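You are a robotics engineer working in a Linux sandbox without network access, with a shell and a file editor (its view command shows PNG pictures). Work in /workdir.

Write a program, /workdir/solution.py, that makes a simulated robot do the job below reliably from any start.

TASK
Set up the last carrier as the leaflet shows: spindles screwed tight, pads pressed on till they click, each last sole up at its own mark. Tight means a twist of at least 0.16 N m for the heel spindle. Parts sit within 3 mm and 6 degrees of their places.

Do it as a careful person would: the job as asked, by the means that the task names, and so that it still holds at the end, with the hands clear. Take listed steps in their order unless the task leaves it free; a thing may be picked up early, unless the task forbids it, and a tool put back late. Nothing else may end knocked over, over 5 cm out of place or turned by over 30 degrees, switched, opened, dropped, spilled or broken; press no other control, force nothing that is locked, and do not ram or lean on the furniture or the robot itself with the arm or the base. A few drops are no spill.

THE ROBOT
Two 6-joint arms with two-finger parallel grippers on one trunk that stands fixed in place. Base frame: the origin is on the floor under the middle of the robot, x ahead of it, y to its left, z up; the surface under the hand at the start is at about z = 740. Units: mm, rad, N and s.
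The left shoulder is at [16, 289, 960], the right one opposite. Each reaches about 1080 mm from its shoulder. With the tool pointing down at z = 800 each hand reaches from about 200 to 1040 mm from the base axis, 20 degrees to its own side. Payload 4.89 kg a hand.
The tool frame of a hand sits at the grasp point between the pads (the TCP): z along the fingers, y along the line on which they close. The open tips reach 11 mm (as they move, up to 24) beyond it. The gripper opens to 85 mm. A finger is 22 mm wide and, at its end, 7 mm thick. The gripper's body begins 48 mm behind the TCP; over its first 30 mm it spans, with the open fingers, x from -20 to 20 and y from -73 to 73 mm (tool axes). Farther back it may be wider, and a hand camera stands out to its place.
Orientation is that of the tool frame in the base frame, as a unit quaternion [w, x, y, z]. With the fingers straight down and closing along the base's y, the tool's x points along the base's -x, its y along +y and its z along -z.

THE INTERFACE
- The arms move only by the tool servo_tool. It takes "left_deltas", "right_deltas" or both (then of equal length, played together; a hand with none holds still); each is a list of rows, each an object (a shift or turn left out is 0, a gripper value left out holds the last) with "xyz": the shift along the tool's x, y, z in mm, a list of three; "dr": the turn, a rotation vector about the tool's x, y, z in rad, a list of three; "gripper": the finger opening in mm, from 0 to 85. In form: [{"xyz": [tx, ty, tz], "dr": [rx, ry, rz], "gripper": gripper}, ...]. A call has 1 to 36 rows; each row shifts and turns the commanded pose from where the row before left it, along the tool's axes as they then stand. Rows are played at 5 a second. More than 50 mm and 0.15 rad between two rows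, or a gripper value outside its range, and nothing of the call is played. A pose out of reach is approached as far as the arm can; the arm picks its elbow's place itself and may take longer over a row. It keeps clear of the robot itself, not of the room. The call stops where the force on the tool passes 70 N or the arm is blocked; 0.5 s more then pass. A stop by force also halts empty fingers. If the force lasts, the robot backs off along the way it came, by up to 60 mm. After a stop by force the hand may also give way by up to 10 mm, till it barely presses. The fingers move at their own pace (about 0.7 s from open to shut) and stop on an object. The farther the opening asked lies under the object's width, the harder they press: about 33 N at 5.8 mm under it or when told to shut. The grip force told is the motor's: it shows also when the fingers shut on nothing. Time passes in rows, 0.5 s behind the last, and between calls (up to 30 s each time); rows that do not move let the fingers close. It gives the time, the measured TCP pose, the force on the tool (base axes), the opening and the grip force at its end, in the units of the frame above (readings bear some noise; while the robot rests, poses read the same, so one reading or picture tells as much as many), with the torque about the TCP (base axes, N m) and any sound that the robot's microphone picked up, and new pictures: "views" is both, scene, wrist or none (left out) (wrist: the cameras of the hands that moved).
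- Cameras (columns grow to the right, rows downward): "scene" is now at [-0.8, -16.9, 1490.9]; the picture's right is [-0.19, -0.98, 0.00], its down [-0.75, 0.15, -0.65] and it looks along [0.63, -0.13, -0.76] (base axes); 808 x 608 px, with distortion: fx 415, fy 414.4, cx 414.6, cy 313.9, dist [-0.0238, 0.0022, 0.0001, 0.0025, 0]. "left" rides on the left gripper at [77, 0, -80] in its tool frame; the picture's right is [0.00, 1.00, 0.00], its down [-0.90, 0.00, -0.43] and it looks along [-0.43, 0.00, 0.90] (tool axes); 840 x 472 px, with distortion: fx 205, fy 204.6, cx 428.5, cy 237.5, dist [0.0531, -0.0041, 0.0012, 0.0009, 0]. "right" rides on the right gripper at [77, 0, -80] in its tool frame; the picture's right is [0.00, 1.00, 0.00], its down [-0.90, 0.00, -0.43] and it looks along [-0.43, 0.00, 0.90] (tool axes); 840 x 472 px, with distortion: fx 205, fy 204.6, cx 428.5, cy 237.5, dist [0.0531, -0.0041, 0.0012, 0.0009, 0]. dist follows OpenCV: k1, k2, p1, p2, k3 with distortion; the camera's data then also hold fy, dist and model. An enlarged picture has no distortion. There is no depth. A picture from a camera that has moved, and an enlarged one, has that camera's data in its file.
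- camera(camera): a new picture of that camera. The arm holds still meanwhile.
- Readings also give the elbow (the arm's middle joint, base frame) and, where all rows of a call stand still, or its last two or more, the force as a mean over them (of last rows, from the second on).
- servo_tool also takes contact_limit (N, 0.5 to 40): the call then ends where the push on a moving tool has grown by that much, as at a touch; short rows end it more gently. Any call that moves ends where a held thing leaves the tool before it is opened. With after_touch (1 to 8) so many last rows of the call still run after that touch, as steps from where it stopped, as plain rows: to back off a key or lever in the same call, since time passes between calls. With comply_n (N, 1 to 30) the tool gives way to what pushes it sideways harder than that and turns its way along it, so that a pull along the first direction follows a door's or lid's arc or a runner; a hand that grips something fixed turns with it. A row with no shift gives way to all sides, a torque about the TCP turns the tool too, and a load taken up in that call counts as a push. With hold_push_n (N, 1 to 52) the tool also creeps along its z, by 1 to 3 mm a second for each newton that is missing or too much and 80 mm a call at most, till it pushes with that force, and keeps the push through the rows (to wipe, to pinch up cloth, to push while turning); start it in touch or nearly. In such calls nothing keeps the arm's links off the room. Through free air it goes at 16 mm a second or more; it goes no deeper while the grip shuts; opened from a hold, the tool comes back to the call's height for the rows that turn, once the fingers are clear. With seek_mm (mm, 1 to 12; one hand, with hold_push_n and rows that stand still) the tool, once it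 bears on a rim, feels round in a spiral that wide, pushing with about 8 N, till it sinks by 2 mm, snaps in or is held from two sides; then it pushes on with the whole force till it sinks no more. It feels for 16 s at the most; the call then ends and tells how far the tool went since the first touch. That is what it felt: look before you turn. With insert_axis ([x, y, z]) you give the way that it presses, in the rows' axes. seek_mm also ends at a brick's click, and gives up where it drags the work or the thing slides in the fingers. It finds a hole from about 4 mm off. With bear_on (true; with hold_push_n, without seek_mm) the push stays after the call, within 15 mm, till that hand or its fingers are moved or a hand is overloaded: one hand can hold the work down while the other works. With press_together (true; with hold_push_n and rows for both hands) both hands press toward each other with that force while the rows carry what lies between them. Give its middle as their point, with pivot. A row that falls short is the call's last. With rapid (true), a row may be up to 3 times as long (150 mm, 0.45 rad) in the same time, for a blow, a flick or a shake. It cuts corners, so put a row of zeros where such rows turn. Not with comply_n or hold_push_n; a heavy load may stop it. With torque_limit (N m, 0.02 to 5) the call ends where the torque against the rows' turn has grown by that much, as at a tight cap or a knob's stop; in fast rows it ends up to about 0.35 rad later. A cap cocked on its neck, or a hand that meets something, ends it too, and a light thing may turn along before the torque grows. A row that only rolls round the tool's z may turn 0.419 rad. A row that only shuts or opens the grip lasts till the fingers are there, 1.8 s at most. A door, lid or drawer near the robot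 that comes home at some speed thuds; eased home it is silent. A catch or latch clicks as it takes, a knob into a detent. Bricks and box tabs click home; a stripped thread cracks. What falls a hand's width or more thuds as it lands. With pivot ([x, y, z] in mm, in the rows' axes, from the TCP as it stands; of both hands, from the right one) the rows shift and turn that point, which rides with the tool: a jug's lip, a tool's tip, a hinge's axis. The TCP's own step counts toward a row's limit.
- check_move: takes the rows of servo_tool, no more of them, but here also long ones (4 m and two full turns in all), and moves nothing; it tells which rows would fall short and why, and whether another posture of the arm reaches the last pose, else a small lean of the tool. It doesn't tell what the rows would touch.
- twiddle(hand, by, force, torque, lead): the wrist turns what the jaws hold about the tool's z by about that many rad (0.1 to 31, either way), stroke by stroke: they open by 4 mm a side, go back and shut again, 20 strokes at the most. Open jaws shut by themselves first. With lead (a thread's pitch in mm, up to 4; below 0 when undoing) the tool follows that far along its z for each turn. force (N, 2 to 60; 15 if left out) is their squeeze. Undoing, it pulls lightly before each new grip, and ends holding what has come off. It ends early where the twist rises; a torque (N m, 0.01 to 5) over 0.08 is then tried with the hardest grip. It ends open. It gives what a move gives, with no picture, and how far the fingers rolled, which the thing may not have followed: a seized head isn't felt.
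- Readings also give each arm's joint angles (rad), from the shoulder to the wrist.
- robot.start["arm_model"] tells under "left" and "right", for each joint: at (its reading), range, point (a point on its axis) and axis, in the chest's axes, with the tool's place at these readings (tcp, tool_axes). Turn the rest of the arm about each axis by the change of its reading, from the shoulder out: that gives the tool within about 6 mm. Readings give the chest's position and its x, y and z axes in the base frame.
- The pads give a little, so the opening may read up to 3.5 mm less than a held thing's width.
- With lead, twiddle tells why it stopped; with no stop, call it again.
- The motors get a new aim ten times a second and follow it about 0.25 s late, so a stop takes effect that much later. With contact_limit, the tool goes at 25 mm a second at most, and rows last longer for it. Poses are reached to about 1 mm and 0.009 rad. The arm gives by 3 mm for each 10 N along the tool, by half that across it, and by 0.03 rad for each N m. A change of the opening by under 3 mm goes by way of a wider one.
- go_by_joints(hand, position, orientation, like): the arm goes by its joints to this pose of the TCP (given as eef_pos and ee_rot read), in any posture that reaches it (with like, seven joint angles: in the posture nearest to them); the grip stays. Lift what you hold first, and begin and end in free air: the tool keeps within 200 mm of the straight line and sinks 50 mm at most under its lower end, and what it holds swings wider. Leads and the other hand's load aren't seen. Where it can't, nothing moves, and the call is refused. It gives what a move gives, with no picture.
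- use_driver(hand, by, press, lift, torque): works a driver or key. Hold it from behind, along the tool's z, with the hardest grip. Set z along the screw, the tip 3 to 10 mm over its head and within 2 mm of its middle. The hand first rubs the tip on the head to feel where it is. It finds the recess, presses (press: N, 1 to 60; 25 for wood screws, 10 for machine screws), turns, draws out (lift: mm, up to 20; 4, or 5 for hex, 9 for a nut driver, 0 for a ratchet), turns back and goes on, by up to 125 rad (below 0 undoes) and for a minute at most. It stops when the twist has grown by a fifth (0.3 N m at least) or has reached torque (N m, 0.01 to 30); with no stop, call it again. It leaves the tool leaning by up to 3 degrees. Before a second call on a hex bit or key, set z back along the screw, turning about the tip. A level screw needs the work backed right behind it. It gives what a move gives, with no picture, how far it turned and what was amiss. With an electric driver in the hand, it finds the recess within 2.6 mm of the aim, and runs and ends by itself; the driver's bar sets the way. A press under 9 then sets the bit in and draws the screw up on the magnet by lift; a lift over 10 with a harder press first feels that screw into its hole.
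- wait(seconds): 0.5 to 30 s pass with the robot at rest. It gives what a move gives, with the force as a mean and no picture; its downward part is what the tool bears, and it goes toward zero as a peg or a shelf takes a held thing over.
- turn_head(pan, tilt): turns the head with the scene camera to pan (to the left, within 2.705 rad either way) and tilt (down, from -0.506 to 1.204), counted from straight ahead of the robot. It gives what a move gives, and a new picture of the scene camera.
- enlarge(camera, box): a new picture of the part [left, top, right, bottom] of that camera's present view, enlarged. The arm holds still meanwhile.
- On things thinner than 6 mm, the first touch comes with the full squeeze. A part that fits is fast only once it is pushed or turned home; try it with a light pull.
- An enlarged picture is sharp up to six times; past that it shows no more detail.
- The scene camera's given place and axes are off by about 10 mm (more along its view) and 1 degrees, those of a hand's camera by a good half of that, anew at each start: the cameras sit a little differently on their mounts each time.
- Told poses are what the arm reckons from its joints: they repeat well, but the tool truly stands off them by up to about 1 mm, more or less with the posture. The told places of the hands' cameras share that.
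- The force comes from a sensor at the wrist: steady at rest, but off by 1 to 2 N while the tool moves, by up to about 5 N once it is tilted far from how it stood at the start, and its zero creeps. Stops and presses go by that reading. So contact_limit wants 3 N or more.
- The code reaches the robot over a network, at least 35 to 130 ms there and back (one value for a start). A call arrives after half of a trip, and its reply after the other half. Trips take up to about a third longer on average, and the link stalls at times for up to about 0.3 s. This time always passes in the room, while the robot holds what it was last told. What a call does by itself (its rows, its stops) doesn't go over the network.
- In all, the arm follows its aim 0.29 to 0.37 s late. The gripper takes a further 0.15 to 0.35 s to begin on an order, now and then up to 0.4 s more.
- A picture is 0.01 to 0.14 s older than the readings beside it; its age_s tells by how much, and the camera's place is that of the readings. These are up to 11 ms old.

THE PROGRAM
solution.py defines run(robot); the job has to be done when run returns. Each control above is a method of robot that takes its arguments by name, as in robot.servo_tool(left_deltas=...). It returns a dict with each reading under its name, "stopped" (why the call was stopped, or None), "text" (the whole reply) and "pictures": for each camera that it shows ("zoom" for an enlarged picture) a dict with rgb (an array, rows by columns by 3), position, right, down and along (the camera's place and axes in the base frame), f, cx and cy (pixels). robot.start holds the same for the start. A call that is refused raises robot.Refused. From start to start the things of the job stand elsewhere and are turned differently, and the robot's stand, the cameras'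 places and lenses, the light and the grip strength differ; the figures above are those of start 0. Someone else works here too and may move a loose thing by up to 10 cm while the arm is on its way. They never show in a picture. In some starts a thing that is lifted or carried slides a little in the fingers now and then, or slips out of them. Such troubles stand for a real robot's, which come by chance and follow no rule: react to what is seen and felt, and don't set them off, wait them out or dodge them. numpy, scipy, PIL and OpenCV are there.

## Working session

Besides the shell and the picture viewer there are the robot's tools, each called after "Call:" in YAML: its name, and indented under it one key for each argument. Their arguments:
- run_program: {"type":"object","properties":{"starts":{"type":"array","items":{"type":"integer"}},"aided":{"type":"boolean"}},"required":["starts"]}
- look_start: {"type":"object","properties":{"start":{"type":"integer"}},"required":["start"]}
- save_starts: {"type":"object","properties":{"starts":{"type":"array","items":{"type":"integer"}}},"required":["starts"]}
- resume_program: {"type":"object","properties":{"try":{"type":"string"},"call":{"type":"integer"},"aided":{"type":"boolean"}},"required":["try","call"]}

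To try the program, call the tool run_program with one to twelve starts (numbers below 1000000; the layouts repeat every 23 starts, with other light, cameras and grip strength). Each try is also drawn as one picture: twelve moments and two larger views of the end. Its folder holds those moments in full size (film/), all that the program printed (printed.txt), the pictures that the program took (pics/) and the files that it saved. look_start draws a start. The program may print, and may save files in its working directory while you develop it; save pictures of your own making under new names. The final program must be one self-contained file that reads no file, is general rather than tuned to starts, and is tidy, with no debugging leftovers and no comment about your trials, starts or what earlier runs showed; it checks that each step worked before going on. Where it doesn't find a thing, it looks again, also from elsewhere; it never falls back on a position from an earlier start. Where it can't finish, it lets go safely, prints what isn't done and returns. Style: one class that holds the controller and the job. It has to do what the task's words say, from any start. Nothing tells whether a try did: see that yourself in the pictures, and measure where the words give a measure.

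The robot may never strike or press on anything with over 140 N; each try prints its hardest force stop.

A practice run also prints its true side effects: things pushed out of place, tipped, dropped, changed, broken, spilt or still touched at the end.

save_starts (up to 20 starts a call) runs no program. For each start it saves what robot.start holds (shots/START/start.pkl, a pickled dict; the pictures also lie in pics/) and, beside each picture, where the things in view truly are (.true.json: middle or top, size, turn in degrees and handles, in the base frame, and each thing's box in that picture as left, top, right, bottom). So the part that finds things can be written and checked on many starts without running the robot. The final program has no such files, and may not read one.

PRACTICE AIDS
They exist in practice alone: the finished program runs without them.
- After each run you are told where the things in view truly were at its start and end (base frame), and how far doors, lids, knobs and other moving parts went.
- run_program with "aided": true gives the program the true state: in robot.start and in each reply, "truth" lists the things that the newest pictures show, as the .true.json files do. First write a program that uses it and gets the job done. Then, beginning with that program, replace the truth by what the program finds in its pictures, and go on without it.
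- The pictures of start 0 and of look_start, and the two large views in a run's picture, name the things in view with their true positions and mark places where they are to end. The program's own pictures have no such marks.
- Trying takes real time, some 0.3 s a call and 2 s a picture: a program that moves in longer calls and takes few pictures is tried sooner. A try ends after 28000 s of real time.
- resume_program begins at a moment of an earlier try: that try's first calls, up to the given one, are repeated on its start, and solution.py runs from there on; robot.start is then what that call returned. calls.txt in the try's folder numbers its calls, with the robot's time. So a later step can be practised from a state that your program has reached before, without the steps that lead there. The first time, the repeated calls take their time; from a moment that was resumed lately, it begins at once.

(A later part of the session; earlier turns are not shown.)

```bash
cd /workdir && cat src/p1_motion.py
```

```text
class LastCarrierJob:
    """The controller of both arms and the job."""

    def __init__(self, robot):
        self.robot = robot
        self.state = dict(robot.start)
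        self.lenses = dict(robot.start['pictures'])
        self.frame = {name: pose(p=PLATE_LEVEL * UP) for name in self.lenses}
        self.mount = {hand: inv(self.frame[hand] @ self.tcp(hand)) @ self.told_pose(self.lenses[hand])
                      for hand in HANDS}
        self.mount_error = {name: np.eye(4) for name in self.lenses}
        self.gains = {name: np.ones(3, np.float32) for name in self.lenses}
        self.load = {hand: None for hand in HANDS}
        self.plate = None
        self.parts = [new_part(kind, np.eye(4)) for kind in ('pad', 'spindle', 'post') * 4 + ('tag',)]
        self.parts += [new_part('last', np.eye(4), colour, 'R') for colour in LAST_SCALE for _ in 'LR']
        for part in self.parts:
            part.lost = True
        self.fixtures = []
        self.visited = []
        self.sounds = ''
        self.troubles = []
        self.plate_checked = False
        self.mishaps = (RuntimeError, ValueError, robot.Refused)

    # ---------------------------------------------------------------- readings and kinematics

    def call(self, control, **arguments):
        reply = getattr(self.robot, control)(**arguments)
        self.state.update(reply)
        self.sounds += ''.join(reply['text'].split('heard')[1:])
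        return reply

    def tcp(self, hand):
        w, x, y, z = self.state[hand + '_ee_rot']
        told = pose(Rotation.from_quat([x, y, z, w]).as_matrix(), self.state[hand + '_eef_pos'])
        return inv(self.frame[hand]) @ told

    def opening(self, hand):
        return self.state[hand + '_opening']

    def root(self, hand):
        return apply(inv(self.frame[hand]), ARM_ROOT * [1, -SIDE[hand], 1])

    def joints(self, hand, T, margin=0.):
        """The joint angles of a tool pose, or None unless they are within range by the margin."""
        mirror = np.diag([1., -SIDE[hand], 1, 1])
        T = mirror @ self.frame[hand] @ T @ mirror
        x, y, z = T[:3, 3] - HAND * T[:3, 2] - ARM_ROOT
        radius = max(np.hypot(x, y), ARM_OFFSET)
        swing = np.arctan2(y, x) - np.arcsin(ARM_OFFSET / radius)
        R = rot(-swing * UP) @ T[:3, :3] @ TOOL_AT_ZERO.T
        pitch = np.arctan2(-R[0, 1], -R[2, 1])
        out, rise = np.sqrt(radius ** 2 - ARM_OFFSET ** 2) - WRIST * np.cos(pitch), z + WRIST * np.sin(pitch)
        bend = np.clip((out ** 2 + rise ** 2 - UPPER_ARM ** 2 - FOREARM ** 2) / (2 * UPPER_ARM * FOREARM), -1, 1)
        elbow = np.arccos(bend)
        shoulder = np.arctan2(out, rise) - np.arctan2(FOREARM * np.sin(elbow), UPPER_ARM + FOREARM * bend)
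        q = np.array([swing, shoulder, elbow, (shoulder + elbow - pitch + 1.3) % (2 * np.pi) - 1.3,
                      np.arccos(np.clip(R[1, 1], -1, 1)), np.arctan2(-R[1, 0], R[1, 2])])
        room = min((q - JOINT_LOW).min(), (JOINT_HIGH - q).min(), (radius - ARM_OFFSET - 30) / 100)
        return q if room > margin else None

    def arm(self, hand, q):
        """The tool pose at these joint angles, and the arm as a chain of points."""
        pitch, swing = q[1] + q[2] - q[3], rot(q[0] * UP)
        R = swing @ rot(pitch * EY) @ rot(-q[4] * EX) @ rot(q[5] * EY) @ TOOL_AT_ZERO
        elbow = UPPER_ARM * rot(q[1] * EY)[:, 2]
        wrist = elbow + FOREARM * rot((q[1] + q[2]) * EY)[:, 2]
        aside = ARM_OFFSET * EY
        chain = np.array([aside, elbow + aside, elbow, wrist, wrist + aside,
                          wrist + aside + WRIST * rot(pitch * EY)[:, 0]]) @ swing.T + ARM_ROOT
        mirror = np.diag([1., -SIDE[hand], 1, 1])
        into = inv(self.frame[hand]) @ mirror
        tool = into @ pose(R, chain[-1] + HAND * R[:, 2]) @ mirror
        chain = np.vstack([apply(into, chain), apply(tool, -110 * UP)])
        return tool, np.linspace(chain[:-1], chain[1:], 8).reshape(-1, 3)

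    def links(self, hand, T):
        return self.arm(hand, self.joints(hand, T, -np.inf))[1]

    def reachable(self, hand, *poses, margin=0.02):
        return all(self.joints(hand, T, margin) is not None for T in poses)

    # ---------------------------------------------------------------- clearance

    def holder(self, part):
        return next((hand for hand in HANDS if self.load[hand] is part), None)

    def resting(self, *without):
        """The parts that are known to be on the bench."""
        return [part for part in self.parts
                if not (part.lost or self.holder(part) or any(part is other for other in without))]

    def floor(self, points):
        """The height of the plate, the mat or the table under the points."""
        on_plate = outside(apply(inv(self.plate), points), -PLATE_HALF, PLATE_HALF) < 2
        return np.where(on_plate, 0, np.where(outside(points, *MAT_EDGES) < 2, MAT, TABLE))

    def obstacles(self, *without):
        """Points on everything known to stand on the bench."""
        if self.plate is None:
            return np.zeros((0, 3))
        loose = [skin(part, part.pose)[::3] for part in self.resting(*without)]
        rim = block(*PLATE_HALF, 0, 0, 10)
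        rim = rim[(np.abs(rim[:, :2]) > PLATE_HALF - 1).any(1)]
        slot = block(25, 7, 0, SLOT_TOP) + SLOT
        leaflet = block(LEAFLET[0], 0, 0, LEAFLET[2], 18)
        leaflet[:, 1] = LEAFLET[1] + 0.3 * leaflet[:, 2]
        return np.concatenate(loose + self.fixtures + [apply(self.plate, rim), apply(self.plate, slot), leaflet])

    def clearance(self, poses, boxes, points):
        """The least distance between boxes that ride with the tool and the points; 30 at the most."""
        least, tips = 30., corners(boxes)
        for T in poses:
            hull = apply(T, tips)
            near = points[((points > hull.min(0) - least) & (points < hull.max(0) + least)).all(1)]
            if len(near):
                local = apply(inv(T), near)[:, None]
                beyond = np.maximum(boxes[:, 0] - local, local - boxes[:, 1])
                gaps = np.linalg.norm(beyond.clip(0), axis=2) + beyond.max(2).clip(None, 0)
                least = min(least, gaps.min())
        return least

    def headroom(self, T, boxes):
        """How far the boxes' lowest corner is above the floor."""
        hull = apply(T, corners(boxes))
        return (hull[:, 2] - self.floor(hull)).min()

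    def arm_room(self, hand, poses, points):
        """The least room between the arm's links and the bench with the things on it; 30 at the most."""
        chain = np.concatenate([self.links(hand, T)[LINK_RADII > 60] for T in poses])
        low = chain[(chain[:, 2] < 230) & (outside(chain, *BENCH) < 300)]
        return min(cdist(low, points).min(initial=100), low[:, 2].min(initial=100) - TABLE) - 70

    def arms_apart(self, hand, poses):
        """The least room between this arm at these poses and the other, with their hands and loads."""
        def body(side, T, shape):
            return np.vstack([self.links(side, T), apply(T, shape)]), np.r_[LINK_RADII, np.full(len(shape), 18)]

        own, other = (filled(self.swept_boxes(side, self.opening(side)), 40) for side in (hand, OTHER[hand]))
        beside, reach = body(OTHER[hand], self.tcp(OTHER[hand]), other)
        return min((cdist(points, beside) - radii[:, None] - reach).min()
                   for points, radii in (body(hand, T, own) for T in poses))

    def crossing(self, hand, T, other):
        """How deep the arm would cut into the other one at its pose, when it swings from its parking place to T."""
        start, end = (self.joints(hand, stop, -np.inf) for stop in (self.parking_pose(hand), T))
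        beside, reach = self.links(OTHER[hand], other), LINK_RADII + LINK_RADII[:, None]
        gaps = [(cdist(self.arm(hand, q)[1], beside) - reach).min() for q in np.linspace(start, end, 20)]
        return min(0, gaps[-1]) - min(0, *gaps)

    def swept_boxes(self, hand, opening):
        boxes = hand_boxes(opening)
        if self.load[hand] is None:
            return boxes
        pieces = np.array_split(apply(self.load[hand].in_hand, self.load[hand].rings), 4)
        return np.concatenate([boxes, [[piece.min((0, 1)), piece.max((0, 1))] for piece in pieces]])

    # ---------------------------------------------------------------- motion

    def servo(self, hand, rows, **limits):
        """Plays rows, as many calls as it takes, up to the first stop."""
        for first in range(0, len(rows), 36):
            reply = self.call('servo_tool', **{hand + '_deltas': rows[first:first + 36]}, **limits)
            if reply['stopped']:
                break
        return reply

    @staticmethod
    def rows(poses, step, turn):
        """Rows along straight lines through the poses."""
        rows = []
        for A, B in zip(poses, poses[1:]):
            shift, spin = B[:3, 3] - A[:3, 3], rotvec(inv(A) @ B)
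            count = max(1, int(np.ceil(max(np.linalg.norm(shift) / step, np.linalg.norm(spin) / turn))))
            for i in range(count):
                axes = A[:3, :3] @ rot(spin * i / count)
                rows.append({'xyz': (shift @ axes / count).tolist(), 'dr': (spin / count).tolist()})
        return rows

    def move(self, hand, *poses, step=45., turn=0.14, grip=None):
        """Goes through free air along straight lines, and comes to rest."""
        rows = self.rows((self.tcp(hand),) + poses, step, turn) + [STILL, STILL]
        if grip is not None:
            rows[0]['gripper'] = grip
        reply = self.servo(hand, rows)
        if reply['stopped']:
            raise RuntimeError(f'the {hand} arm was stopped: {reply["stopped"]}')
        if np.linalg.norm(self.tcp(hand)[:3, 3] - poses[-1][:3, 3]) > 12:
            raise RuntimeError(f'the {hand} arm did not get to its goal')

    def feel(self, hand, goal, force, step=5., turn=0.05):
        """Goes straight toward the goal and tells whether a touch ended the way."""
        reply = self.servo(hand, self.rows((self.tcp(hand), goal), step, turn), contact_limit=force)
        if reply['stopped'] and 'as much as was asked' not in reply['stopped']:
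            raise RuntimeError(f'the {hand} arm was stopped: {reply["stopped"]}')
        return bool(reply['stopped'])

    def force(self, hand):
        """The force on the resting tool."""
        return self.servo(hand, [STILL] * 3)[hand + '_contact_force'] @ self.frame[hand][:3, :3]

    def fingers(self, hand, opening):
        self.servo(hand, [{'gripper': float(np.clip(opening, 0, 85))}, STILL])
        return self.opening(hand)

    def raised(self, hand, T, height, inward=0):
        """The pose lifted to that height, drawn toward the shoulder as far as the reach needs."""
        T = shifted(T, max(0, height - T[2, 3]) * UP)
        toward = unit((self.root(hand) - T[:3, 3]) * [1, 1, 0])
        poses = (shifted(T, pull * toward) for pull in range(inward, inward + 200, 10))
        return next((T for T in poses if self.reachable(hand, T, margin=0)), None)

    def swing(self, hand, A, B, step, turn):
        """Poses on the way from A to B along which every joint turns evenly."""
        start, end = self.joints(hand, A, -np.inf), self.joints(hand, B, -np.inf)
        dense = [self.arm(hand, q)[0] for q in np.linspace(start, end, 81)]
        cost = np.cumsum([0] + [max(np.linalg.norm(b[:3, 3] - a[:3, 3]) / step,
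                                    np.linalg.norm(rotvec(inv(a) @ b)) / turn) + 1e-6
                                for a, b in zip(dense, dense[1:])])
        shares = np.interp(np.linspace(0, cost[-1], int(cost[-1] * 1.05) + 2), cost, np.linspace(0, 1, 81))
        return dense, [self.arm(hand, start + (end - start) * share)[0] for share in shares[1:]]

    def travel(self, hand, goal, grip=None, step=45., turn=0.14):
        """Takes the hand to a pose in free air, as directly as the bench and the other arm allow."""
        if not self.reachable(hand, goal, margin=-0.05):
            raise RuntimeError(f'the {hand} arm cannot reach its goal')
        start, points, alone = self.tcp(hand), self.obstacles(), self.parked(OTHER[hand])
        boxes = self.swept_boxes(hand, max(self.opening(hand), grip or 0))
        measures = [] if self.plate is None else [
            lambda poses: min(self.headroom(T, boxes) for T in poses),
            lambda poses: self.clearance(poses, boxes, points),
            lambda poses: self.arm_room(hand, poses[::3], points) + 10]
        ends = [shifted(T, rise * UP) for T in (start, goal) for rise in range(0, 120, 10)]
        needs = [(measure, min(15, measure(ends) - 1.5)) for measure in measures]
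        if not alone:
            needs.append((lambda poses: self.arms_apart(hand, poses[::3]),
                          min(0, self.arms_apart(hand, [start, goal]) - 5)))
        pulls, ways = (0,) if alone else (0, 120, 240), []
        for lift, first, second in sorted(itertools.product(range(0, 400, 25), pulls, pulls), key=sum):
            height = min(start[2, 3], goal[2, 3]) + lift
            A, B = self.raised(hand, start, height, first), self.raised(hand, goal, height, second)
            if A is None or B is None:
                continue
            dense, way = self.swing(hand, A, B, step, turn)
            for T, end in ((A, start), (B, goal)):
                dense += [shifted(end, share * (T - end)[:3, 3]) for share in np.linspace(0, 1, 18)]
            if all(measure(dense) >= least for measure, least in needs):
                up, down = ([] if np.allclose(T, end, atol=0.5) else [T] for T, end in ((A, start), (goal, B)))
                ways.append(up + way + down)
                if self.feasible(hand, ways[-1]):
                    ways = ways[-1:]
                    break
                if len(ways) == 20:
                    break
        if not ways:
            raise RuntimeError(f'no free way for the {hand} arm')
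        self.move(hand, *ways[0], step=step, turn=turn, grip=grip)

    def feasible(self, hand, poses):
        """Whether the robot finds the way through the poses within its reach and clear of its own body."""
        poses = poses[::-1 - (len(poses) - 1) // 36][::-1]
        rows = self.rows([self.tcp(hand)] + poses, np.inf, np.inf)
        try:
            return 'fall short' not in self.robot.check_move(**{hand + '_deltas': rows})['text']
        except self.robot.Refused:
            return False

    def rise(self, hand, by, step=30.):
        """Lifts the hand straight up, as far as that or its reach."""
        T = self.tcp(hand)
        heights = [height for height in np.linspace(0, by, 9) if self.reachable(hand, shifted(T, height * UP), margin=-0.05)]
        self.move(hand, shifted(T, max(heights, default=0) * UP), step=step)

    def strain(self, hand, *poses, other=None, margin=0.04):
        """How awkward these poses are for the arm; infinite if out of reach or too near the other arm."""
        joints = [self.joints(hand, T, margin) for T in poses]
        if any(q is None for q in joints):
            return np.inf
        beside = self.links(OTHER[hand], self.parking_pose(OTHER[hand]) if other is None else other)
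        if (cdist(self.links(hand, poses[0]), beside) < LINK_RADII + LINK_RADII[:, None]).any():
            return np.inf
        room = np.minimum(joints - JOINT_LOW, JOINT_HIGH - joints).min()
        stretch = max(0, 0.5 - min(q[2] for q in joints))
        way = np.abs(joints[0] - self.joints(hand, self.tcp(hand), -np.inf)).sum()
        return max(0, 0.35 - room) + 1.5 * stretch + 0.01 * way

    def parking_pose(self, hand):
        """A pose out to the arm's own side, away from the bench."""
        for swing in SIDE[hand] * np.arange(0.5, 2.3, 0.25):
            spot = ARM_ROOT * [1, -SIDE[hand], 1] + (370 if self.plate is None else 470) * level(swing) + 160 * UP
            T = inv(self.frame[hand]) @ downward(spot, swing)
            if self.plate is None or outside(T[:3, 3], *BENCH) > 150 and T[1, 3] < BENCH[1, 1] + 30:
                break
        return T

    def parked(self, hand):
        return np.linalg.norm((self.tcp(hand) - self.parking_pose(hand))[:3, 3]) < 10

    def park(self, hand):
        if not self.parked(hand):
            self.travel(hand, self.parking_pose(hand))
```

```bash
cd /workdir && cat src/p6_lasts.py
```

```text
    # ---------------------------------------------------------------- lasts

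    def backed_off(self, last, grip):
        """The grip, drawn back till the gripper's body is clear of the last."""
        while self.clearance([grip], hand_boxes(85)[8:], last.rings.reshape(-1, 3)) < 3:
            grip = grip @ pose(p=-1.5 * UP)
        return grip

    def side_grips(self, last, leans):
        """Grips (lean, tool in the last's frame) across sole and instep of a lying last; lean is toward the heel."""
        up = np.sign(last.pose[2, 1])
        for lean, flip in itertools.product(leans, (0, np.pi)):
            R = (rot(up * lean * UP) @ np.array([EX, up * UP, -up * EY]).T
                 @ rot(0.2 * up * max(lean, 0) * EX) @ rot((flip - 0.3 * up) * UP))
            grip = self.backed_off(last, pose(R, [16, 0, -20]))
            if abs(grip[1, 3]) < 7:
                yield lean, grip

    def sole_grips(self, last):
        """Grips (cost, tool in the last's frame) across the waist, from the side of the sole."""
        for x, lean, flip in itertools.product((-28, -36, -44, -52), (0, 0.15, 0.3, 0.45), (0, np.pi)):
            grip = self.backed_off(last, pose(rot(lean * EY) @ rot(flip * UP), [x, 0, -24]))
            yield (BALANCE - x) / 20, grip

    def crest_grips(self, last):
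        """Grips (cost, tool in the last's frame) across the waist, from the side of the thimble."""
        for x, lean, flip in itertools.product((-12, 0), (0, 0.25, 0.5), (0, np.pi)):
            yield (x - BALANCE) / 20, self.backed_off(last, pose(rot((np.pi + lean) * EY) @ rot(flip * UP), [x, 0, -8]))

    def lifting(self, hand, T, points):
        """The cost of taking or leaving a lying last with the tool at T."""
        cost = self.strain(hand, T, shifted(T, 55 * UP))
        if cost == np.inf or self.headroom(T, hand_boxes(60)) < 2:
            return np.inf
        return cost + self.crowding(hand, [shifted(T, rise * UP) for rise in (0, 20, 40, 60)], 85, points)

    def hands_apart(self, side, sole):
        """The room between the two grippers while one takes the last from the other."""
        points = filled(np.concatenate([hand_boxes(52), hand_boxes(70)[:8]]), 7)
        way = [inv(side) @ sole @ pose(p=-back * UP) for back in (0, 15, 30, 60)]
        return self.clearance(way, hand_boxes(SOLE_OPENING), points)

    def meeting(self, giver, side, sole, points):
        """The best (cost, pose of the last) at which it can pass from one grip to the other."""
        options, back = [], pose(p=-90 * UP)
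        for x, yaw, roll in itertools.product((-330, 0, 330), AROUND[::2], (0, -0.35, 0.35, -0.7, 0.7)):
            last = pose(rot(yaw * UP) @ rot((np.pi + roll) * EX), [x, -40, 215])
            A, B = last @ side, last @ sole
            if A[2, 2] < 0.05 and self.reachable(giver, A) and self.arm_room(giver, [A, A @ back], points) > 10:
                cost = (abs(roll) + 0.5 * (x == 0) + self.strain(giver, A, A @ back, other=B)
                        + self.strain(OTHER[giver], B, B @ back, other=A))
                if cost < cheapest(options)[0]:
                    options.append((cost + self.crossing(OTHER[giver], B @ back, A) / 15, last))
        return cheapest(options)[:2]

    def plan_pass(self, last, seat):
        """The best way for one hand to lift the last and the other to set it on its seat, if there is one."""
        points, options = self.obstacles(last), []
        for giver in HANDS:
            sides = [(abs(lean) + self.lifting(giver, last.pose @ side, points), side)
                     for lean, side in self.side_grips(last, (0, -0.2, -0.4, 0.2))]
            sides = [option for option in sides if option[0] < np.inf]
            soles = [(cost + self.setting(OTHER[giver], last, inv(sole), seat)[0], sole)
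                     for cost, sole in (self.sole_grips(last) if sides else ())]
            options += [(a + b, giver, side, sole) for a, side in sides for b, sole in soles if b < np.inf]
        for _, giver, side, sole in sorted(options, key=lambda option: option[0]):
            if self.hands_apart(side, sole) > 5:
                cost, place = self.meeting(giver, side, sole, points)
                if cost < 1.5:
                    return Record(giver=giver, side=side, sole=sole, place=place)
        return None

    def room_on_mat(self, last, T, points):
        """How far a last that lies at T is from the mat's edges and all else."""
        hull = skin(last, T)[::3]
        plate = outside(apply(inv(self.plate), hull), -PLATE_HALF, PLATE_HALF).min()
        return min(plate, 25 - outside(hull, *MAT_EDGES).max(), points.query(hull, distance_upper_bound=30)[0].min())

    def landings(self, last, grips, least, slants=(0.85, 0.7)):
        """The ways to lay the last on a flank with that much room, from grips (cost, hand, tool), the best first.

        A last that is held by its waist is let go at a slant, from which it tips over.
        """
        points, options = self.obstacles(last), []
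        tree, steady = KDTree(points), -1 if last.foot == 'R' else 1
        for spot, yaw, flank in itertools.product(LAST_SPOTS, AROUND, (1, -1)):
            rest = rolled(last, spot, yaw, flank * LYING_ROLL)
            room = self.room_on_mat(last, rest, tree)
            for cost, hand, grip in grips if room > least else ():
                if abs(grip[1, 1]) > 0.7:
                    rolls = slants if grip[2, 2] < 0 else np.pi - np.array(slants)
                    places = [rolled(last, spot, yaw, flank * roll) for roll in rolls]
                else:
                    places = [rest] * int(flank * grip[1, 2] < 0)
                options += [(cost + self.lifting(hand, place @ grip, points) + 0.5 * (flank != steady) - room / 50,
                             Record(giver=hand, side=grip, sole=None, place=place, rest=rest)) for place in places]
        return [way for cost, way in sorted(options, key=lambda option: option[0]) if cost < np.inf]

    def plan_relay(self, last, seat, leans):
        """A way to lay the last down where it can be passed on from, if there is one."""
        points = self.obstacles(last)
        grips = itertools.chain(self.side_grips(last, leans), self.sole_grips(last), self.crest_grips(last))
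        grips = sorted(((abs(cost) + self.lifting(hand, last.pose @ grip, points), hand, grip)
                        for cost, grip in grips for hand in HANDS if tilt(last.pose @ grip) < 1.1),
                       key=lambda grip: grip[0])
        grips = [grip for hand in HANDS for grip in [own for own in grips if own[1] == hand][:3] if grip[0] < np.inf]
        ways = self.landings(last, grips, 15) or self.landings(last, grips, 3)
        return next((way for way in ways if self.plan_pass(moved(last, way.rest), seat)), None)

    def drag_grips(self, last):
        """Grips (cost, tool pose, opening) on a lying last that need not bear it; the last ones reach flat over it."""
        for lean, side in self.side_grips(last, FIRM_LEANS + FAR_LEANS):
            yield abs(lean), last.pose @ side, last.width - 2
        up, hull = np.sign(last.pose[2, 1]), skin(last, last.pose)
        for x, yaw, lean in itertools.product((-6, -14, -22), (0.6, 0.75), (0.9, 1.)):
            T = downward(apply(last.pose, [x, 0, -7]), heading(last.pose[:3, 0]) + up * yaw, lean)
            T = T @ pose(rot((np.pi + 0.45 * up) * UP), -8 * UP)
            while self.clearance([T], hand_boxes(85), hull) < 1:
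                T = shifted(T, UP)
            yield 1.5 + abs(x + 12) / 20 + abs(yaw - 0.75) + abs(lean - 1), T, last.width + 7

    def plan_drag(self, last):
        """The best way to draw a lying last toward the arm that is nearest to it, if there is one."""
        hand = min(HANDS, key=lambda hand: np.linalg.norm(self.root(hand) - last.pose[:3, 3]))
        toward, points = unit((self.root(hand) - last.pose[:3, 3]) * [1, 1, 0]), self.obstacles(last)
        tree, options = KDTree(points), []

        def room(pull):
            return self.room_on_mat(last, shifted(last.pose, pull), tree)

        pulls = [length * level(angle) for angle in AROUND for length in (30, 60, 90, 120)]
        pulls = [pull for pull in pulls if pull @ toward > 15
                 and room(pull) > 10 and min(room(pull / 4), room(pull / 2)) > min(10, room(0) - 1)]
        for (cost, T, opening), pull in itertools.product(self.drag_grips(last), pulls):
            cost += self.strain(hand, T, shifted(T, 55 * UP), shifted(T, pull)) - pull @ toward / 50
            if cost < cheapest(options)[0] and self.headroom(T, hand_boxes(60)) > 0:
                way = [shifted(T, share * pull + rise * UP) for share in (0, 0.5, 1) for rise in (-3, 30)]
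                options.append((cost + self.crowding(hand, way, 85, points),
                                Record(hand=hand, grip=T, opening=opening, pull=pull)))
        cost, way = cheapest(options)[:2]
        return way if cost < np.inf else None

    def drag(self, last):
        """Draws a last that is too far off to be lifted over the mat; tells whether there was a way to."""
        way = self.plan_drag(last) if abs(last.pose[2, 1]) > 0.8 else None
        T = way and self.approach(way.hand, last, way.grip)
        if T is not None:
            self.feel(way.hand, shifted(T, -4 * UP), 5, step=3)
            self.move(way.hand, shifted(self.tcp(way.hand), 3 * UP))
            self.fingers(way.hand, way.opening)
            self.servo(way.hand, self.rows((T, shifted(T, way.pull)), 6, 1) + [STILL])
            self.fingers(way.hand, 85)
            last.pose = shifted(last.pose, (self.tcp(way.hand) - T)[:3, 3] * [1, 1, 0])
            self.feel(way.hand, shifted(self.tcp(way.hand), 60 * UP), 15)
            self.search(last)
        return way is not None

    def measure_last(self, hand, slack=(8, 4, 8, 0.08, 0.15, 0.08)):
        """Measures with both hands' cameras how this hand holds the last."""
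        last, tool = self.load[hand], self.tcp(hand)
        self.require_hold(hand)
        views = [self.look(camera, apply(tool @ last.in_hand, last.middle), 560) for camera in (hand, OTHER[hand])]
        for slides in ([(0, 0)], itertools.product((0, 12, 24), np.linspace(-0.9, 0.9, 13))):
            quality, in_hand = self.sight_load(hand, views, slack, slides, 14., tool[:3, 2])
            if quality > 0.72:
                break
        if quality < 0.5:
            raise RuntimeError('the last is not seen in the hand')
        last.in_hand = in_hand
        last.glimpse = self.glimpse(hand, views[0])

    def glimpse(self, hand, view):
        """How the held last shows to the hand's own camera and fingers, for telling later whether it slid."""
        quality, in_hand = self.sight_load(hand, [view], [3, 2, 3, 0.002, 0.002, 0.002], reach=6.)
        return Record(quality=quality, place=in_hand[:3, 3], opening=self.opening(hand))

    def check_last(self, hand, view):
        """Tells whether the held last may have slid; if so, both hands meet again to measure it."""
        last = self.load[hand]
        then, now = last.glimpse, self.glimpse(hand, view)
        if (then and now.quality > 0.6 * then.quality and abs(now.opening - then.opening) < 0.3
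                and np.linalg.norm(now.place - then.place) < 3):
            return False
        self.travel(hand, last.way.place @ inv(last.in_hand))
        self.travel(OTHER[hand], last.way.watch, grip=85)
        self.measure_last(hand, (8, 0.1, 8, 0.001, 0.15, 0.001))
        self.park(OTHER[hand])
        return True

    def pass_last(self, last):
        """Passes the last from the hand that lifted it to the other, which takes it from the sole."""
        way = last.way
        giver, taker = way.giver, OTHER[way.giver]
        self.park(taker)
        self.travel(giver, way.place @ inv(last.in_hand))
        self.require_hold(giver)
        self.travel(taker, way.place @ way.sole @ pose(p=-80 * UP), grip=SOLE_OPENING)
        self.measure_last(giver)
        if self.hands_apart(inv(last.in_hand), way.sole) < 0:
            raise RuntimeError('the last has slid too far to be passed on')
        grip = self.tcp(giver) @ last.in_hand @ way.sole
        backs = [back for back in (70, 55) if self.reachable(taker, grip @ pose(p=-back * UP))][:1] + [40]
        self.move(taker, *(grip @ pose(p=-back * UP) for back in backs), step=15)
        if self.feel(taker, grip, 6) or not self.gripping(last, self.fingers(taker, last.width - 12)):
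            raise RuntimeError('the other hand did not get hold of the last')
        last.in_hand = inv(self.tcp(taker)) @ self.tcp(giver) @ last.in_hand
        self.load = {giver: None, taker: last}
        self.fingers(giver, 70)
        way.watch, last.glimpse = self.tcp(giver) @ pose(p=-90 * UP), None
        self.move(giver, way.watch, step=15)
        self.fingers(giver, 85)
        self.measure_last(taker)
        self.rise(taker, 20)

    def bring_last(self, last, spindle, seat):
        """Gets the last sole up into the hand that can set it on the spindle, and gives that hand."""
        for _ in range(14):
            hand = self.holder(last)
            if hand is None:
                goal = spindle.pose @ seat
                last.way = self.plan_pass(last, goal) or self.plan_relay(last, goal, FIRM_LEANS)
                if last.way is None and self.drag(last):
                    continue
                last.way = last.way or self.plan_relay(last, goal, FAR_LEANS)
                if last.way is None:
                    last.rebuffs += 1
                    break
                if last.way.sole is not None:
                    self.inspect(OTHER[last.way.giver], spindle, goal @ last.way.sole)
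                self.pick(last.way.giver, last, last.pose @ last.way.side)
            elif hand != last.way.giver:
                self.park(OTHER[hand])
                return hand
            elif last.way.sole is None:
                self.lay_down(hand, last.way.place)
                last.pose = last.way.rest
            else:
                self.pass_last(last)
        raise RuntimeError('the last cannot be brought within reach')

    def inspect(self, hand, part, T):
        """Fits a part on the plate in a view from over the tool pose T."""
        self.hover(hand, T, 50, 85)
        self.relocate(part, self.view_of(hand, part))

    def thread_on(self, hand, T):
        """Feels for the spindle's pin with the held last, giving way to the side where it binds.

        A push on the rim tips the last in the fingers and so draws its thimble toward the heel;
        the search therefore begins a little toward the toe.
        """
        last = self.load[hand]
        spot = shifted(T, self.plate[:3, :2] @ [(0, 1.8, -1.8)[last.misses % 3], 2])
        last.glimpse = None
        self.move(hand, shifted(spot, (last.depth + 4) * UP), step=4)
        free = self.force(hand)
        for tries in range(6):
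            self.feel(hand, shifted(spot, (last.depth - 13) * UP), 3.5 + tries / 4, step=1)
            self.require_hold(hand)
            here = self.tcp(hand)
            if (here - T)[2, 3] < last.depth - 10:
                return self.push_home(hand, T, free)
            push = (self.force(hand) - free) * [1, 1, 0]
            spot = shifted(T, (here - T)[:3, 3] * [1, 1, 0] + 0.7 * push / max(1.5, np.linalg.norm(push)))
            self.move(hand, shifted(spot, (here - T)[2, 3] * UP))
        last.misses += 1
        raise RuntimeError('the last does not go on its spindle')

    def push_home(self, hand, T, free):
        """Pushes the held last down its pin; where it jams, the hand eases off and shifts, to the heel first."""
        across, along = self.plate[:3, :2].T
        stride, heights = -1.8, []
        for force in (7, 9, 12, 12, 12, 15, 15, 15, 15):
            self.press(hand, T, force)
            self.require_hold(hand)
            heights.append((self.tcp(hand) - T)[2, 3])
            if heights[-1] < 1.5 or heights[-1] < 6 and len(heights) > 3 and np.ptp(heights[-3:]) < 1:
                return
            push = self.force(hand) - free
            if push @ along * np.sign(stride) < -5:
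                stride = -stride
            shift = 1.5 * UP + stride * along + np.clip(push @ across / 5, -0.8, 0.8) * across
            self.move(hand, shifted(self.tcp(hand), shift))
        raise RuntimeError('the last jams on its spindle')

    def set_last(self):
        """Sets the last that is in hand, or else the nearest free one that is not hemmed in, on its spindle."""
        def remoteness(part):
            distance = min(np.linalg.norm(self.root(hand) - part.pose[:3, 3]) for hand in HANDS)
            return self.holder(part) is None, part.rebuffs, distance

        last = min((part for part in self.parts if part.kind == 'last' and not part.placed), key=remoteness)
        spindle = self.placed_at('spindle', last.column, SPINDLE_ROW)
        R = self.plate[:3, :3] @ np.array([EY, EX, -UP]).T
        seat = inv(pose(spindle.pose[:3, :3])) @ pose(R, LAST_SEAT * UP - R @ last.thimble)
        hand = self.bring_last(last, spindle, seat)
        self.thread_on(hand, self.line_up(hand, spindle, seat))
        last.home = False
        return self.let_go(hand, spindle.pose @ seat)

    def straighten(self, last, trim):
        """Takes a last that sits askew, lifts its toe off the pad and sets it down straight but for the trim."""
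        hand, grip = last.hand, last.pose @ last.way.sole
        T = turned(last.seat, trim * UP, apply(last.seat, last.thimble)) @ last.way.sole
        self.travel(hand, shifted(grip, 60 * UP), SOLE_OPENING)
        self.feel(hand, grip, 6)
        free = self.force(hand)
        if not self.gripping(last, self.fingers(hand, last.width - 12)):
            raise RuntimeError('the fingers missed the last')
        self.load[hand], last.placed, last.in_hand = last, False, inv(last.way.sole)
        height = max(0, (self.tcp(hand) - T)[2, 3]) + 8
        self.feel(hand, shifted(self.tcp(hand), 8 * UP), 20, step=2)
        self.move(hand, shifted(T, height * UP), step=1.5, turn=0.02)
        self.push_home(hand, T, free)
        self.let_go(hand, last.seat)

    def seat_last(self, last):
        """Presses a last home on its spindle, and sets it straight where it sits askew."""
        trim = None
        for allowed in (1.5, 1.5, 1.8, 2.1, 2.4):
            if not last.home:
                last.home = self.press_on(last.hand, apply(last.seat, HEEL), (12, 20, 32), lambda height: height < 2)
            self.confirm(last)
            aside = apply(inv(last.seat) @ last.pose, last.middle)[1] - last.middle[1]
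            last.home = last.home and (apply(last.pose, last.thimble) - apply(last.seat, last.thimble))[2] < 2.5
            if last.home and abs(aside) < allowed:
                return
            trim = 0. if trim is None else trim + np.clip(aside / 85, -0.03, 0.03)
            self.straighten(last, trim)
        raise RuntimeError('the last does not sit right on its spindle')

    def revisit(self, column):
        """Goes back over the last at this mark, which the later work may have shifted."""
        last = next(part for part in self.parts if part.kind == 'last' and part.column == column)
        if not last.placed:
            return self.set_last()
        self.hover(last.hand, last.grip, 65, SOLE_OPENING)
        return last
```

```bash
cd /workdir && sed -n 1,330p src/p5_parts.py
```

```text
    # ---------------------------------------------------------------- picking and setting small parts

    def crowding(self, hand, poses, opening, points, least=1.5):
        """A cost for little room around the hand at these poses; infinite where it or the arm would touch."""
        room = self.clearance(poses, hand_boxes(opening), points)
        if room < least or self.arm_room(hand, poses[:1], points) < least - 1.5:
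            return np.inf
        return 0.04 * max(0, 9 - room) + max(0, 1.5 - room)

    def holds(self, hand, part):
        """The ways to grip a small part where it is, as (cost, tool pose), the best first."""
        height, ahead = part.pinch
        pinch, axis = apply(part.pose, height * UP), part.pose[:3, 0 if part.kind == 'tag' else 2]
        points, options = self.obstacles(part), []
        for lean, yaw in itertools.product(LEANS, heading(axis) + AROUND):
            T = downward(pinch, yaw, lean) @ pose(p=-ahead * UP)
            askew = abs(T[:3, 1] @ axis)
            if askew > 0.14:
                continue
            floor = min(self.headroom(T, hand_boxes(width)) for width in (part.width, part.opening))
            corner = np.array([11 * np.clip(lean / 0.4, -1, 1), 0, finger_reach(part.width) - ahead])
            share = max(0, 2.5 - floor) / -(T[2, :3] @ corner)
            T = T @ pose(p=-share * corner)
            cost = abs(lean) + 2 * askew + self.strain(hand, T, shifted(T, (part.stub[1] + 25) * UP))
            if share < 0.75 and cost < np.inf:
                cost += self.crowding(hand, [shifted(T, rise * UP) for rise in (0, 20, 40, 60)], part.opening, points)
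                options.append((cost, T))
        return sorted((option for option in options if option[0] < np.inf), key=lambda option: option[0])

    def setting(self, hand, part, in_hand, seat):
        """The best (cost, pose of the part) for setting a part that is held like this on its seat.

        A grip that is only planned has to leave more reach and room to spare than one that is made.
        """
        points, best = self.obstacles(part), (np.inf, None)
        lift, margin, least = (8, 0., -1.5) if self.load[hand] is part else (20, 0.04, 1.5)
        opening = SOLE_OPENING if part.kind == 'last' else part.opening
        for spin in [0.] if part.kind in ('tag', 'last') else AROUND:
            goal = seat @ pose(rot(spin * UP))
            T = goal @ inv(in_hand)
            if tilt(T) > 1.1 or self.headroom(T, hand_boxes(part.width)) < 0.5:
                continue
            cost = tilt(T) + self.strain(hand, T, shifted(T, (part.depth + lift) * UP), margin=margin)
            if cost < best[0]:
                cost += self.crowding(hand, [shifted(T, rise * UP) for rise in (0, 20, 40)], opening, points, least)
            if cost < best[0] and part.kind == 'spindle':
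                cost += 0.3 * max(0, 5.4 - self.stroke(hand, shifted(T, part.depth * UP), seat, points))
            if cost < best[0]:
                best = cost, goal
        return best

    def plan(self, part, seat):
        """The (cost, hand, tool pose) of the best grip with which the part gets to its seat."""
        best = (np.inf, None, None)
        for hand in HANDS:
            tried = set()
            for cost, T in self.holds(hand, part):
                cost, in_hand = cost + 0.2 * self.parked(hand), inv(T) @ part.pose
                angle = round(20 * np.arctan2(in_hand[0, 2], -in_hand[2, 2]))
                if angle not in tried and cost < best[0]:
                    tried.add(angle)
                    best = cheapest([best, (cost + self.setting(hand, part, in_hand, seat)[0], hand, T)])
        return best

    def plan_turn(self, part, seat):
        """A way to lay a fallen or overturned part on its side so that it can be brought to its seat."""
        points, options = self.obstacles(part), []
        spots = grid((-390, -165), (390, 75), 30).reshape(-1, 3)
        spots = spots[np.abs(outside(apply(inv(self.plate), spots), -PLATE_HALF, PLATE_HALF)) > 40]
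        room = KDTree(points[points[:, 2] > 1, :2]).query(spots[:, :2])[0].clip(0, 90)
        spots = spots[np.argsort(np.linalg.norm(spots, axis=1) / 20 - room)[:5]]
        spots[:, 2] = self.floor(spots) + part.width / 2
        for hand in HANDS:
            grips = [(cost, T, inv(T) @ part.pose) for cost, T in self.holds(hand, part)]
            for cost, T, in_hand in [grip for grip in grips if abs(grip[2][0, 2]) > 0.6][:2]:
                lean = -np.arctan(in_hand[2, 2] / in_hand[0, 2])
                for spot, yaw in itertools.product(spots, AROUND[::2]):
                    B = downward(spot, yaw, lean) @ pose(p=-apply(in_hand, part.pinch[0] * UP))
                    if self.headroom(B, hand_boxes(part.width)) > 1:
                        options.append((cost + self.strain(hand, B, shifted(B, 50 * UP)), hand, T, B, B @ in_hand))
        for cost, hand, T, B, place in sorted(options, key=lambda option: option[0]):
            if (cost < np.inf and self.crowding(hand, [B, shifted(B, 30 * UP)], part.opening, points) < np.inf
                    and self.plan(moved(part, place), seat)[0] < np.inf):
                return Record(part=part, giver=hand, grip=T, place=B)
        return None

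    def hover(self, hand, T, rise, grip=None):
        """Takes the hand over the pose T, with the other arm out of the way."""
        self.park(OTHER[hand])
        over = self.raised(hand, T, T[2, 3] + rise)
        if over is None:
            raise RuntimeError(f'the {hand} arm cannot get over its goal')
        self.travel(hand, over, grip)

    def carry(self, hand, T):
        """Takes a last over the pose T, so high that it passes over the rest even if it swings in the fingers."""
        if np.linalg.norm((self.tcp(hand) - T)[:2, 3]) > 60:
            self.hover(hand, self.tcp(hand), CARRY_HEIGHT - self.tcp(hand)[2, 3])
            self.hover(hand, T, CARRY_HEIGHT - T[2, 3])

    def view_of(self, hand, part):
        return self.look(hand, apply(part.pose, part.middle), 2.2 * np.ptp(part.rings, axis=(0, 1)).max() + 80)

    def approach(self, hand, part, T):
        """Looks at a part from over the grip T and gives the grip as corrected; None if the part lies otherwise."""
        before, views = part.pose, []
        rise = max(75 if part.kind == 'last' else 60, 120 - T[2, 3])
        for aside in (70, 0) if fallen(part) or part.kind == 'tag' else (0,):
            self.hover(hand, shifted(T, aside * T[:3, 1]), rise, part.opening)
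            views.append(self.view_of(hand, part))
        if self.settle(part, views) < (0.55 if part.kind == 'last' else 0.45) or not self.has_colour(part, views[-1]):
            part.pose = before
            self.search(part)
            return None
        shift = apply(part.pose, part.middle) - apply(before, part.middle)
        if np.linalg.norm(shift) > 10 or part.pose[:3, 2] @ before[:3, 2] < 0.98:
            return None
        T = shifted(T, shift) if part.kind == 'pad' or fallen(part) else part.pose @ inv(before) @ T
        self.move(hand, shifted(T, 55 * UP), shifted(T, 48 * UP), step=15)
        return T

    def pick(self, hand, part, T):
        """Grips a part with the tool at about T and lifts it; tells whether it did."""
        T = self.approach(hand, part, T)
        if T is None:
            return False
        if self.feel(hand, T, 7):
            self.rise(hand, 60)
            self.search(part)
            return False
        self.move(hand, T)
        part.in_hand = inv(self.tcp(hand)) @ part.pose
        if self.take(hand, part):
            return True
        self.fingers(hand, part.opening)
        self.rise(hand, 60)
        return False

    def take(self, hand, part):
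        """Shuts the fingers on the part and lifts it out; tells whether it came along."""
        if not self.gripping(part, self.fingers(hand, max(0, part.width - 12))):
            return False
        part.source = part.pose
        self.load[hand] = part
        if part.kind != 'last':
            middle = apply(part.in_hand, part.pinch[0] * UP)
            axis = part.in_hand[:3, 1 if part.kind == 'tag' else 2]
            square = np.cross(axis, EY) * np.sign(axis[1]) if part.kind == 'tag' else axis[1] * np.cross(EY, axis)
            part.in_hand = pose(rot(square), middle * [1, 0, 1]) @ pose(p=-middle) @ part.in_hand
        self.rise(hand, 50 if part.kind == 'last' else part.stub[1] + 25, step=8)
        return True

    @staticmethod
    def gripping(part, opening):
        low, high = (47, 74) if part.kind == 'last' else (max(part.width - 4, 2), part.width + 3)
        return low < opening < high

    def sight_load(self, hand, views, slack, slides=((0, 0),), reach=4., way=None):
        """The best (quality, pose in the tool) of the held part, fitted from these slides (along the way, turn)."""
        part, tool = self.load[hand], self.tcp(hand)
        forward = unit(np.cross(tool[:3, 1], UP if way is None else -way))
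        axes = pose(np.array([forward, tool[:3, 1], np.cross(forward, tool[:3, 1])]).T, apply(tool, 12 * UP))
        fits = []
        for drop, turn in slides:
            part.pose = axes @ twist([0, 0, -drop, 0, turn, 0]) @ inv(axes) @ tool @ part.in_hand
            fits.append((self.fit(part, views, slack, reach, axes), inv(tool) @ part.pose))
        return max(fits, key=lambda fit: fit[0])

    def require_hold(self, hand):
        if not self.gripping(self.load[hand], self.opening(hand)):
            raise RuntimeError(f'the {self.load[hand].kind} slipped out of the fingers')

    def note_slide(self, hand, drop):
        part, tool = self.load[hand], self.tcp(hand)
        part.in_hand = inv(tool) @ shifted(tool @ part.in_hand, -drop * UP)

    def check_hold(self, hand, view):
        """Makes sure that the hand still holds its part, and allows for a slide; tells whether it slid."""
        part, slack = self.load[hand], [0.3, 1, 2, 0.002, 0.01, 0.002]
        self.require_hold(hand)
        if part.kind in ('tag', 'last'):
            return part.kind == 'last' and self.check_last(hand, view)
        quality, _ = self.sight_load(hand, [view], slack, reach=3.)
        if quality > 0.8:
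            return False
        better, in_hand = self.sight_load(hand, [view], slack, [(drop, 0) for drop in range(0, 46, 4)])
        if max(quality, better) < 0.35 and part.kind != 'pad':
            raise RuntimeError(f'the {part.kind} is not seen in the hand')
        drop = (self.tcp(hand) @ (part.in_hand - in_hand))[2, 3]
        if better < max(0.55, quality + 0.12) or drop < 4:
            return False
        self.note_slide(hand, drop)
        return True

    def relocate(self, target, view):
        """Fits a hole or a part on the plate to the view; once the plate has been checked, it may stay unseen."""
        expected = target.pose
        if self.fit(target, [view], UPRIGHT, 4) < 0.4:
            target.pose = expected
            if not self.plate_checked:
                raise RuntimeError(f'the {target.kind} is not seen in its place')

    def line_up(self, hand, target, seat):
        """Brings the held part just over its seat on the target; gives the tool's pose with the part seated."""
        part = self.load[hand]
        for _ in range(4):
            cost, goal = self.setting(hand, part, part.in_hand, target.pose @ seat)
            if cost == np.inf:
                raise RuntimeError(f'the {part.kind} {AWKWARD}')
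            T = goal @ inv(part.in_hand)
            if part.kind == 'last':
                self.carry(hand, T)
            back = -50 * np.clip(0.4 + T[2, 0], 0, 1) * level(heading(T[:3, 0])) * (part.kind != 'last')
            hovers = [shifted(T, (part.depth + rise) * UP + share * back)
                      for rise in (40, 20) for share in (1, 0.5, 0)]
            self.travel(hand, max(hovers, key=lambda hover: self.reachable(hand, hover)))
            view = self.look(hand, (goal[:3, 3] + 2 * apply(self.tcp(hand), 5 * UP)) / 3,
                             500 if part.kind == 'last' else 250)
            if self.check_hold(hand, view):
                continue
            expected = target.pose
            if target.kind in ('hole', 'post'):
                self.relocate(target, view)
            T = shifted(T, (target.pose - expected)[:3, 3])
            self.move(hand, shifted(T, (self.tcp(hand) - T)[2, 3] * UP), step=20)
            if not self.feel(hand, shifted(T, (part.depth + 7) * UP), 6):
                return T
            self.note_slide(hand, (self.tcp(hand) - T)[2, 3] - part.depth - 1)
            self.rise(hand, 30)
        raise RuntimeError(f'the {part.kind} does not stay put in the fingers')

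    @staticmethod
    def likeliest(T, misses):
        """The pose near T at which an opening most likely is, given the places where it was missed."""
        spots = grid((-6, -6), (6, 6), 0.25).reshape(-1, 3)
        odds = np.exp(-np.linalg.norm(spots, axis=1) / 1.3)
        for miss in misses:
            odds *= 1 - 0.95 * np.exp(-(np.linalg.norm((T[:3, 3] + spots - miss)[:, :2], axis=1) / 1.1) ** 3)
        return shifted(T, spots[odds.argmax()])

    def seek(self, hand, force, width):
        down = (-UP @ self.tcp(hand)[:3, :3]).tolist()
        self.servo(hand, [STILL] * 3, hold_push_n=force, seek_mm=width, insert_axis=down)

    def insert(self, hand, T, enough):
        """Lowers the held part till it is in by enough mm, feeling round where it stands on the rim."""
        part, misses, self.sounds = self.load[hand], [], ''

        def entered():
            return part.depth - (self.tcp(hand) - T)[2, 3]

        while len(misses) < 30:
            spot = self.likeliest(T, misses)
            over = shifted(spot, (part.depth - entered() + 4 if misses else part.depth + 4) * UP)
            self.move(hand, shifted(self.tcp(hand), (over - self.tcp(hand))[2, 3] * UP), over, step=4)
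            self.feel(hand, shifted(spot, -3 * UP), part.push, step=part.push / 4)
            if 3 < entered() < enough:
                self.press(hand, T, part.push + 6)
            elif entered() < enough and part.kind != 'pad' and len(misses) % 8 == 0:
                self.seek(hand, 10, 6)
            self.require_hold(hand)
            if entered() > enough or self.clicked():
                return
            misses.append(self.tcp(hand)[:3, 3])
        raise RuntimeError(f'the {part.kind} does not go in')

    def drop_in(self, hand, target, seat):
        """Sets the held part into the target's opening; a touch on the rim first tells how low it hangs."""
        part = self.load[hand]
        T = self.line_up(hand, target, shifted(seat, part.rim * EY))
        if not self.feel(hand, shifted(T, (part.depth - 12) * UP), 4, step=1.5):
            raise RuntimeError(f'the {part.kind} does not meet the rim')
        lift = (self.tcp(hand) - T)[2, 3] - part.depth
        T = shifted(T, lift * UP - part.rim * target.pose[:3, 1])
        if part.kind == 'tag':
            self.slot_in(hand, T)
        else:
            self.insert(hand, T, part.depth - 4)
        return self.let_go(hand, target.pose @ seat)

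    def slot_in(self, hand, T):
        """Sets the held tag in corner first, slides that corner to the slot's end and stands the tag up."""
        tag = self.load[hand]
        along, across = (T @ tag.in_hand)[:3, :2].T
        options = []
        for end in (1, -1):
            corner = apply(T @ tag.in_hand, [end * tag.section[0], 0, -tag.depth])
            tipped = shifted(turned(T, end * 0.16 * across, corner), tag.depth * UP - 3 * end * along)
            options.append((tilt(tipped) + self.strain(hand, tipped), end, tipped, apply(inv(T), corner)))
        _, end, tipped, corner = cheapest(options)
        for tries in range(25):
            spot = shifted(tipped, 0.7 * np.sqrt(tries) * np.sin(2.4 * tries) * across)
            self.move(hand, shifted(self.tcp(hand), 2.5 * UP), shifted(spot, 2.5 * UP), step=4, turn=0.05)
            self.feel(hand, shifted(spot, -3.5 * UP), tag.push, step=1)
            self.require_hold(hand)
            if (tipped - self.tcp(hand))[2, 3] > 2:
                break
        else:
            raise RuntimeError('the tag does not find its slot')
        self.feel(hand, shifted(self.tcp(hand), 7 * end * along), 3.5, step=0.7)
        here = shifted(self.tcp(hand), 0.3 * end * along)
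        edge = apply(here, corner) + (tipped - here)[2, 3] * UP
        self.feel(hand, turned(here, -end * 0.16 * across, edge), 6, step=1, turn=0.02)
        for force in (6, 10):
            self.press(hand, T, force)
            if (self.tcp(hand) - T)[2, 3] < 2.5:
                return
        raise RuntimeError('the tag does not go in')

    def press(self, hand, T, force):
        """Pushes straight down, to a little under the height of T at the most."""
        self.feel(hand, shifted(self.tcp(hand), ((T - self.tcp(hand))[2, 3] - force / 3 - 2) * UP), force, step=2)

    def let_go(self, hand, T, placed=True):
        """Opens the fingers on a part that is now at T, and gives the part."""
        part, self.load[hand] = self.load[hand], None
        vars(part).update(pose=T, seat=T, placed=placed, hand=hand, grip=self.tcp(hand))
        self.fingers(hand, SOLE_OPENING if placed and part.kind == 'last' else part.opening)
        return part

    def lay_down(self, hand, place):
        """Lays what the hand holds on the bench and lets go of it."""
        T, large = place @ inv(self.load[hand].in_hand), self.load[hand].kind == 'last'
        if large:
            self.carry(hand, T)
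        self.hover(hand, T, 130 if large else 50)
        self.require_hold(hand)
        if not self.feel(hand, shifted(T, 35 * UP), 5):
            self.feel(hand, shifted(T, -12 * UP), 5, step=3)
```

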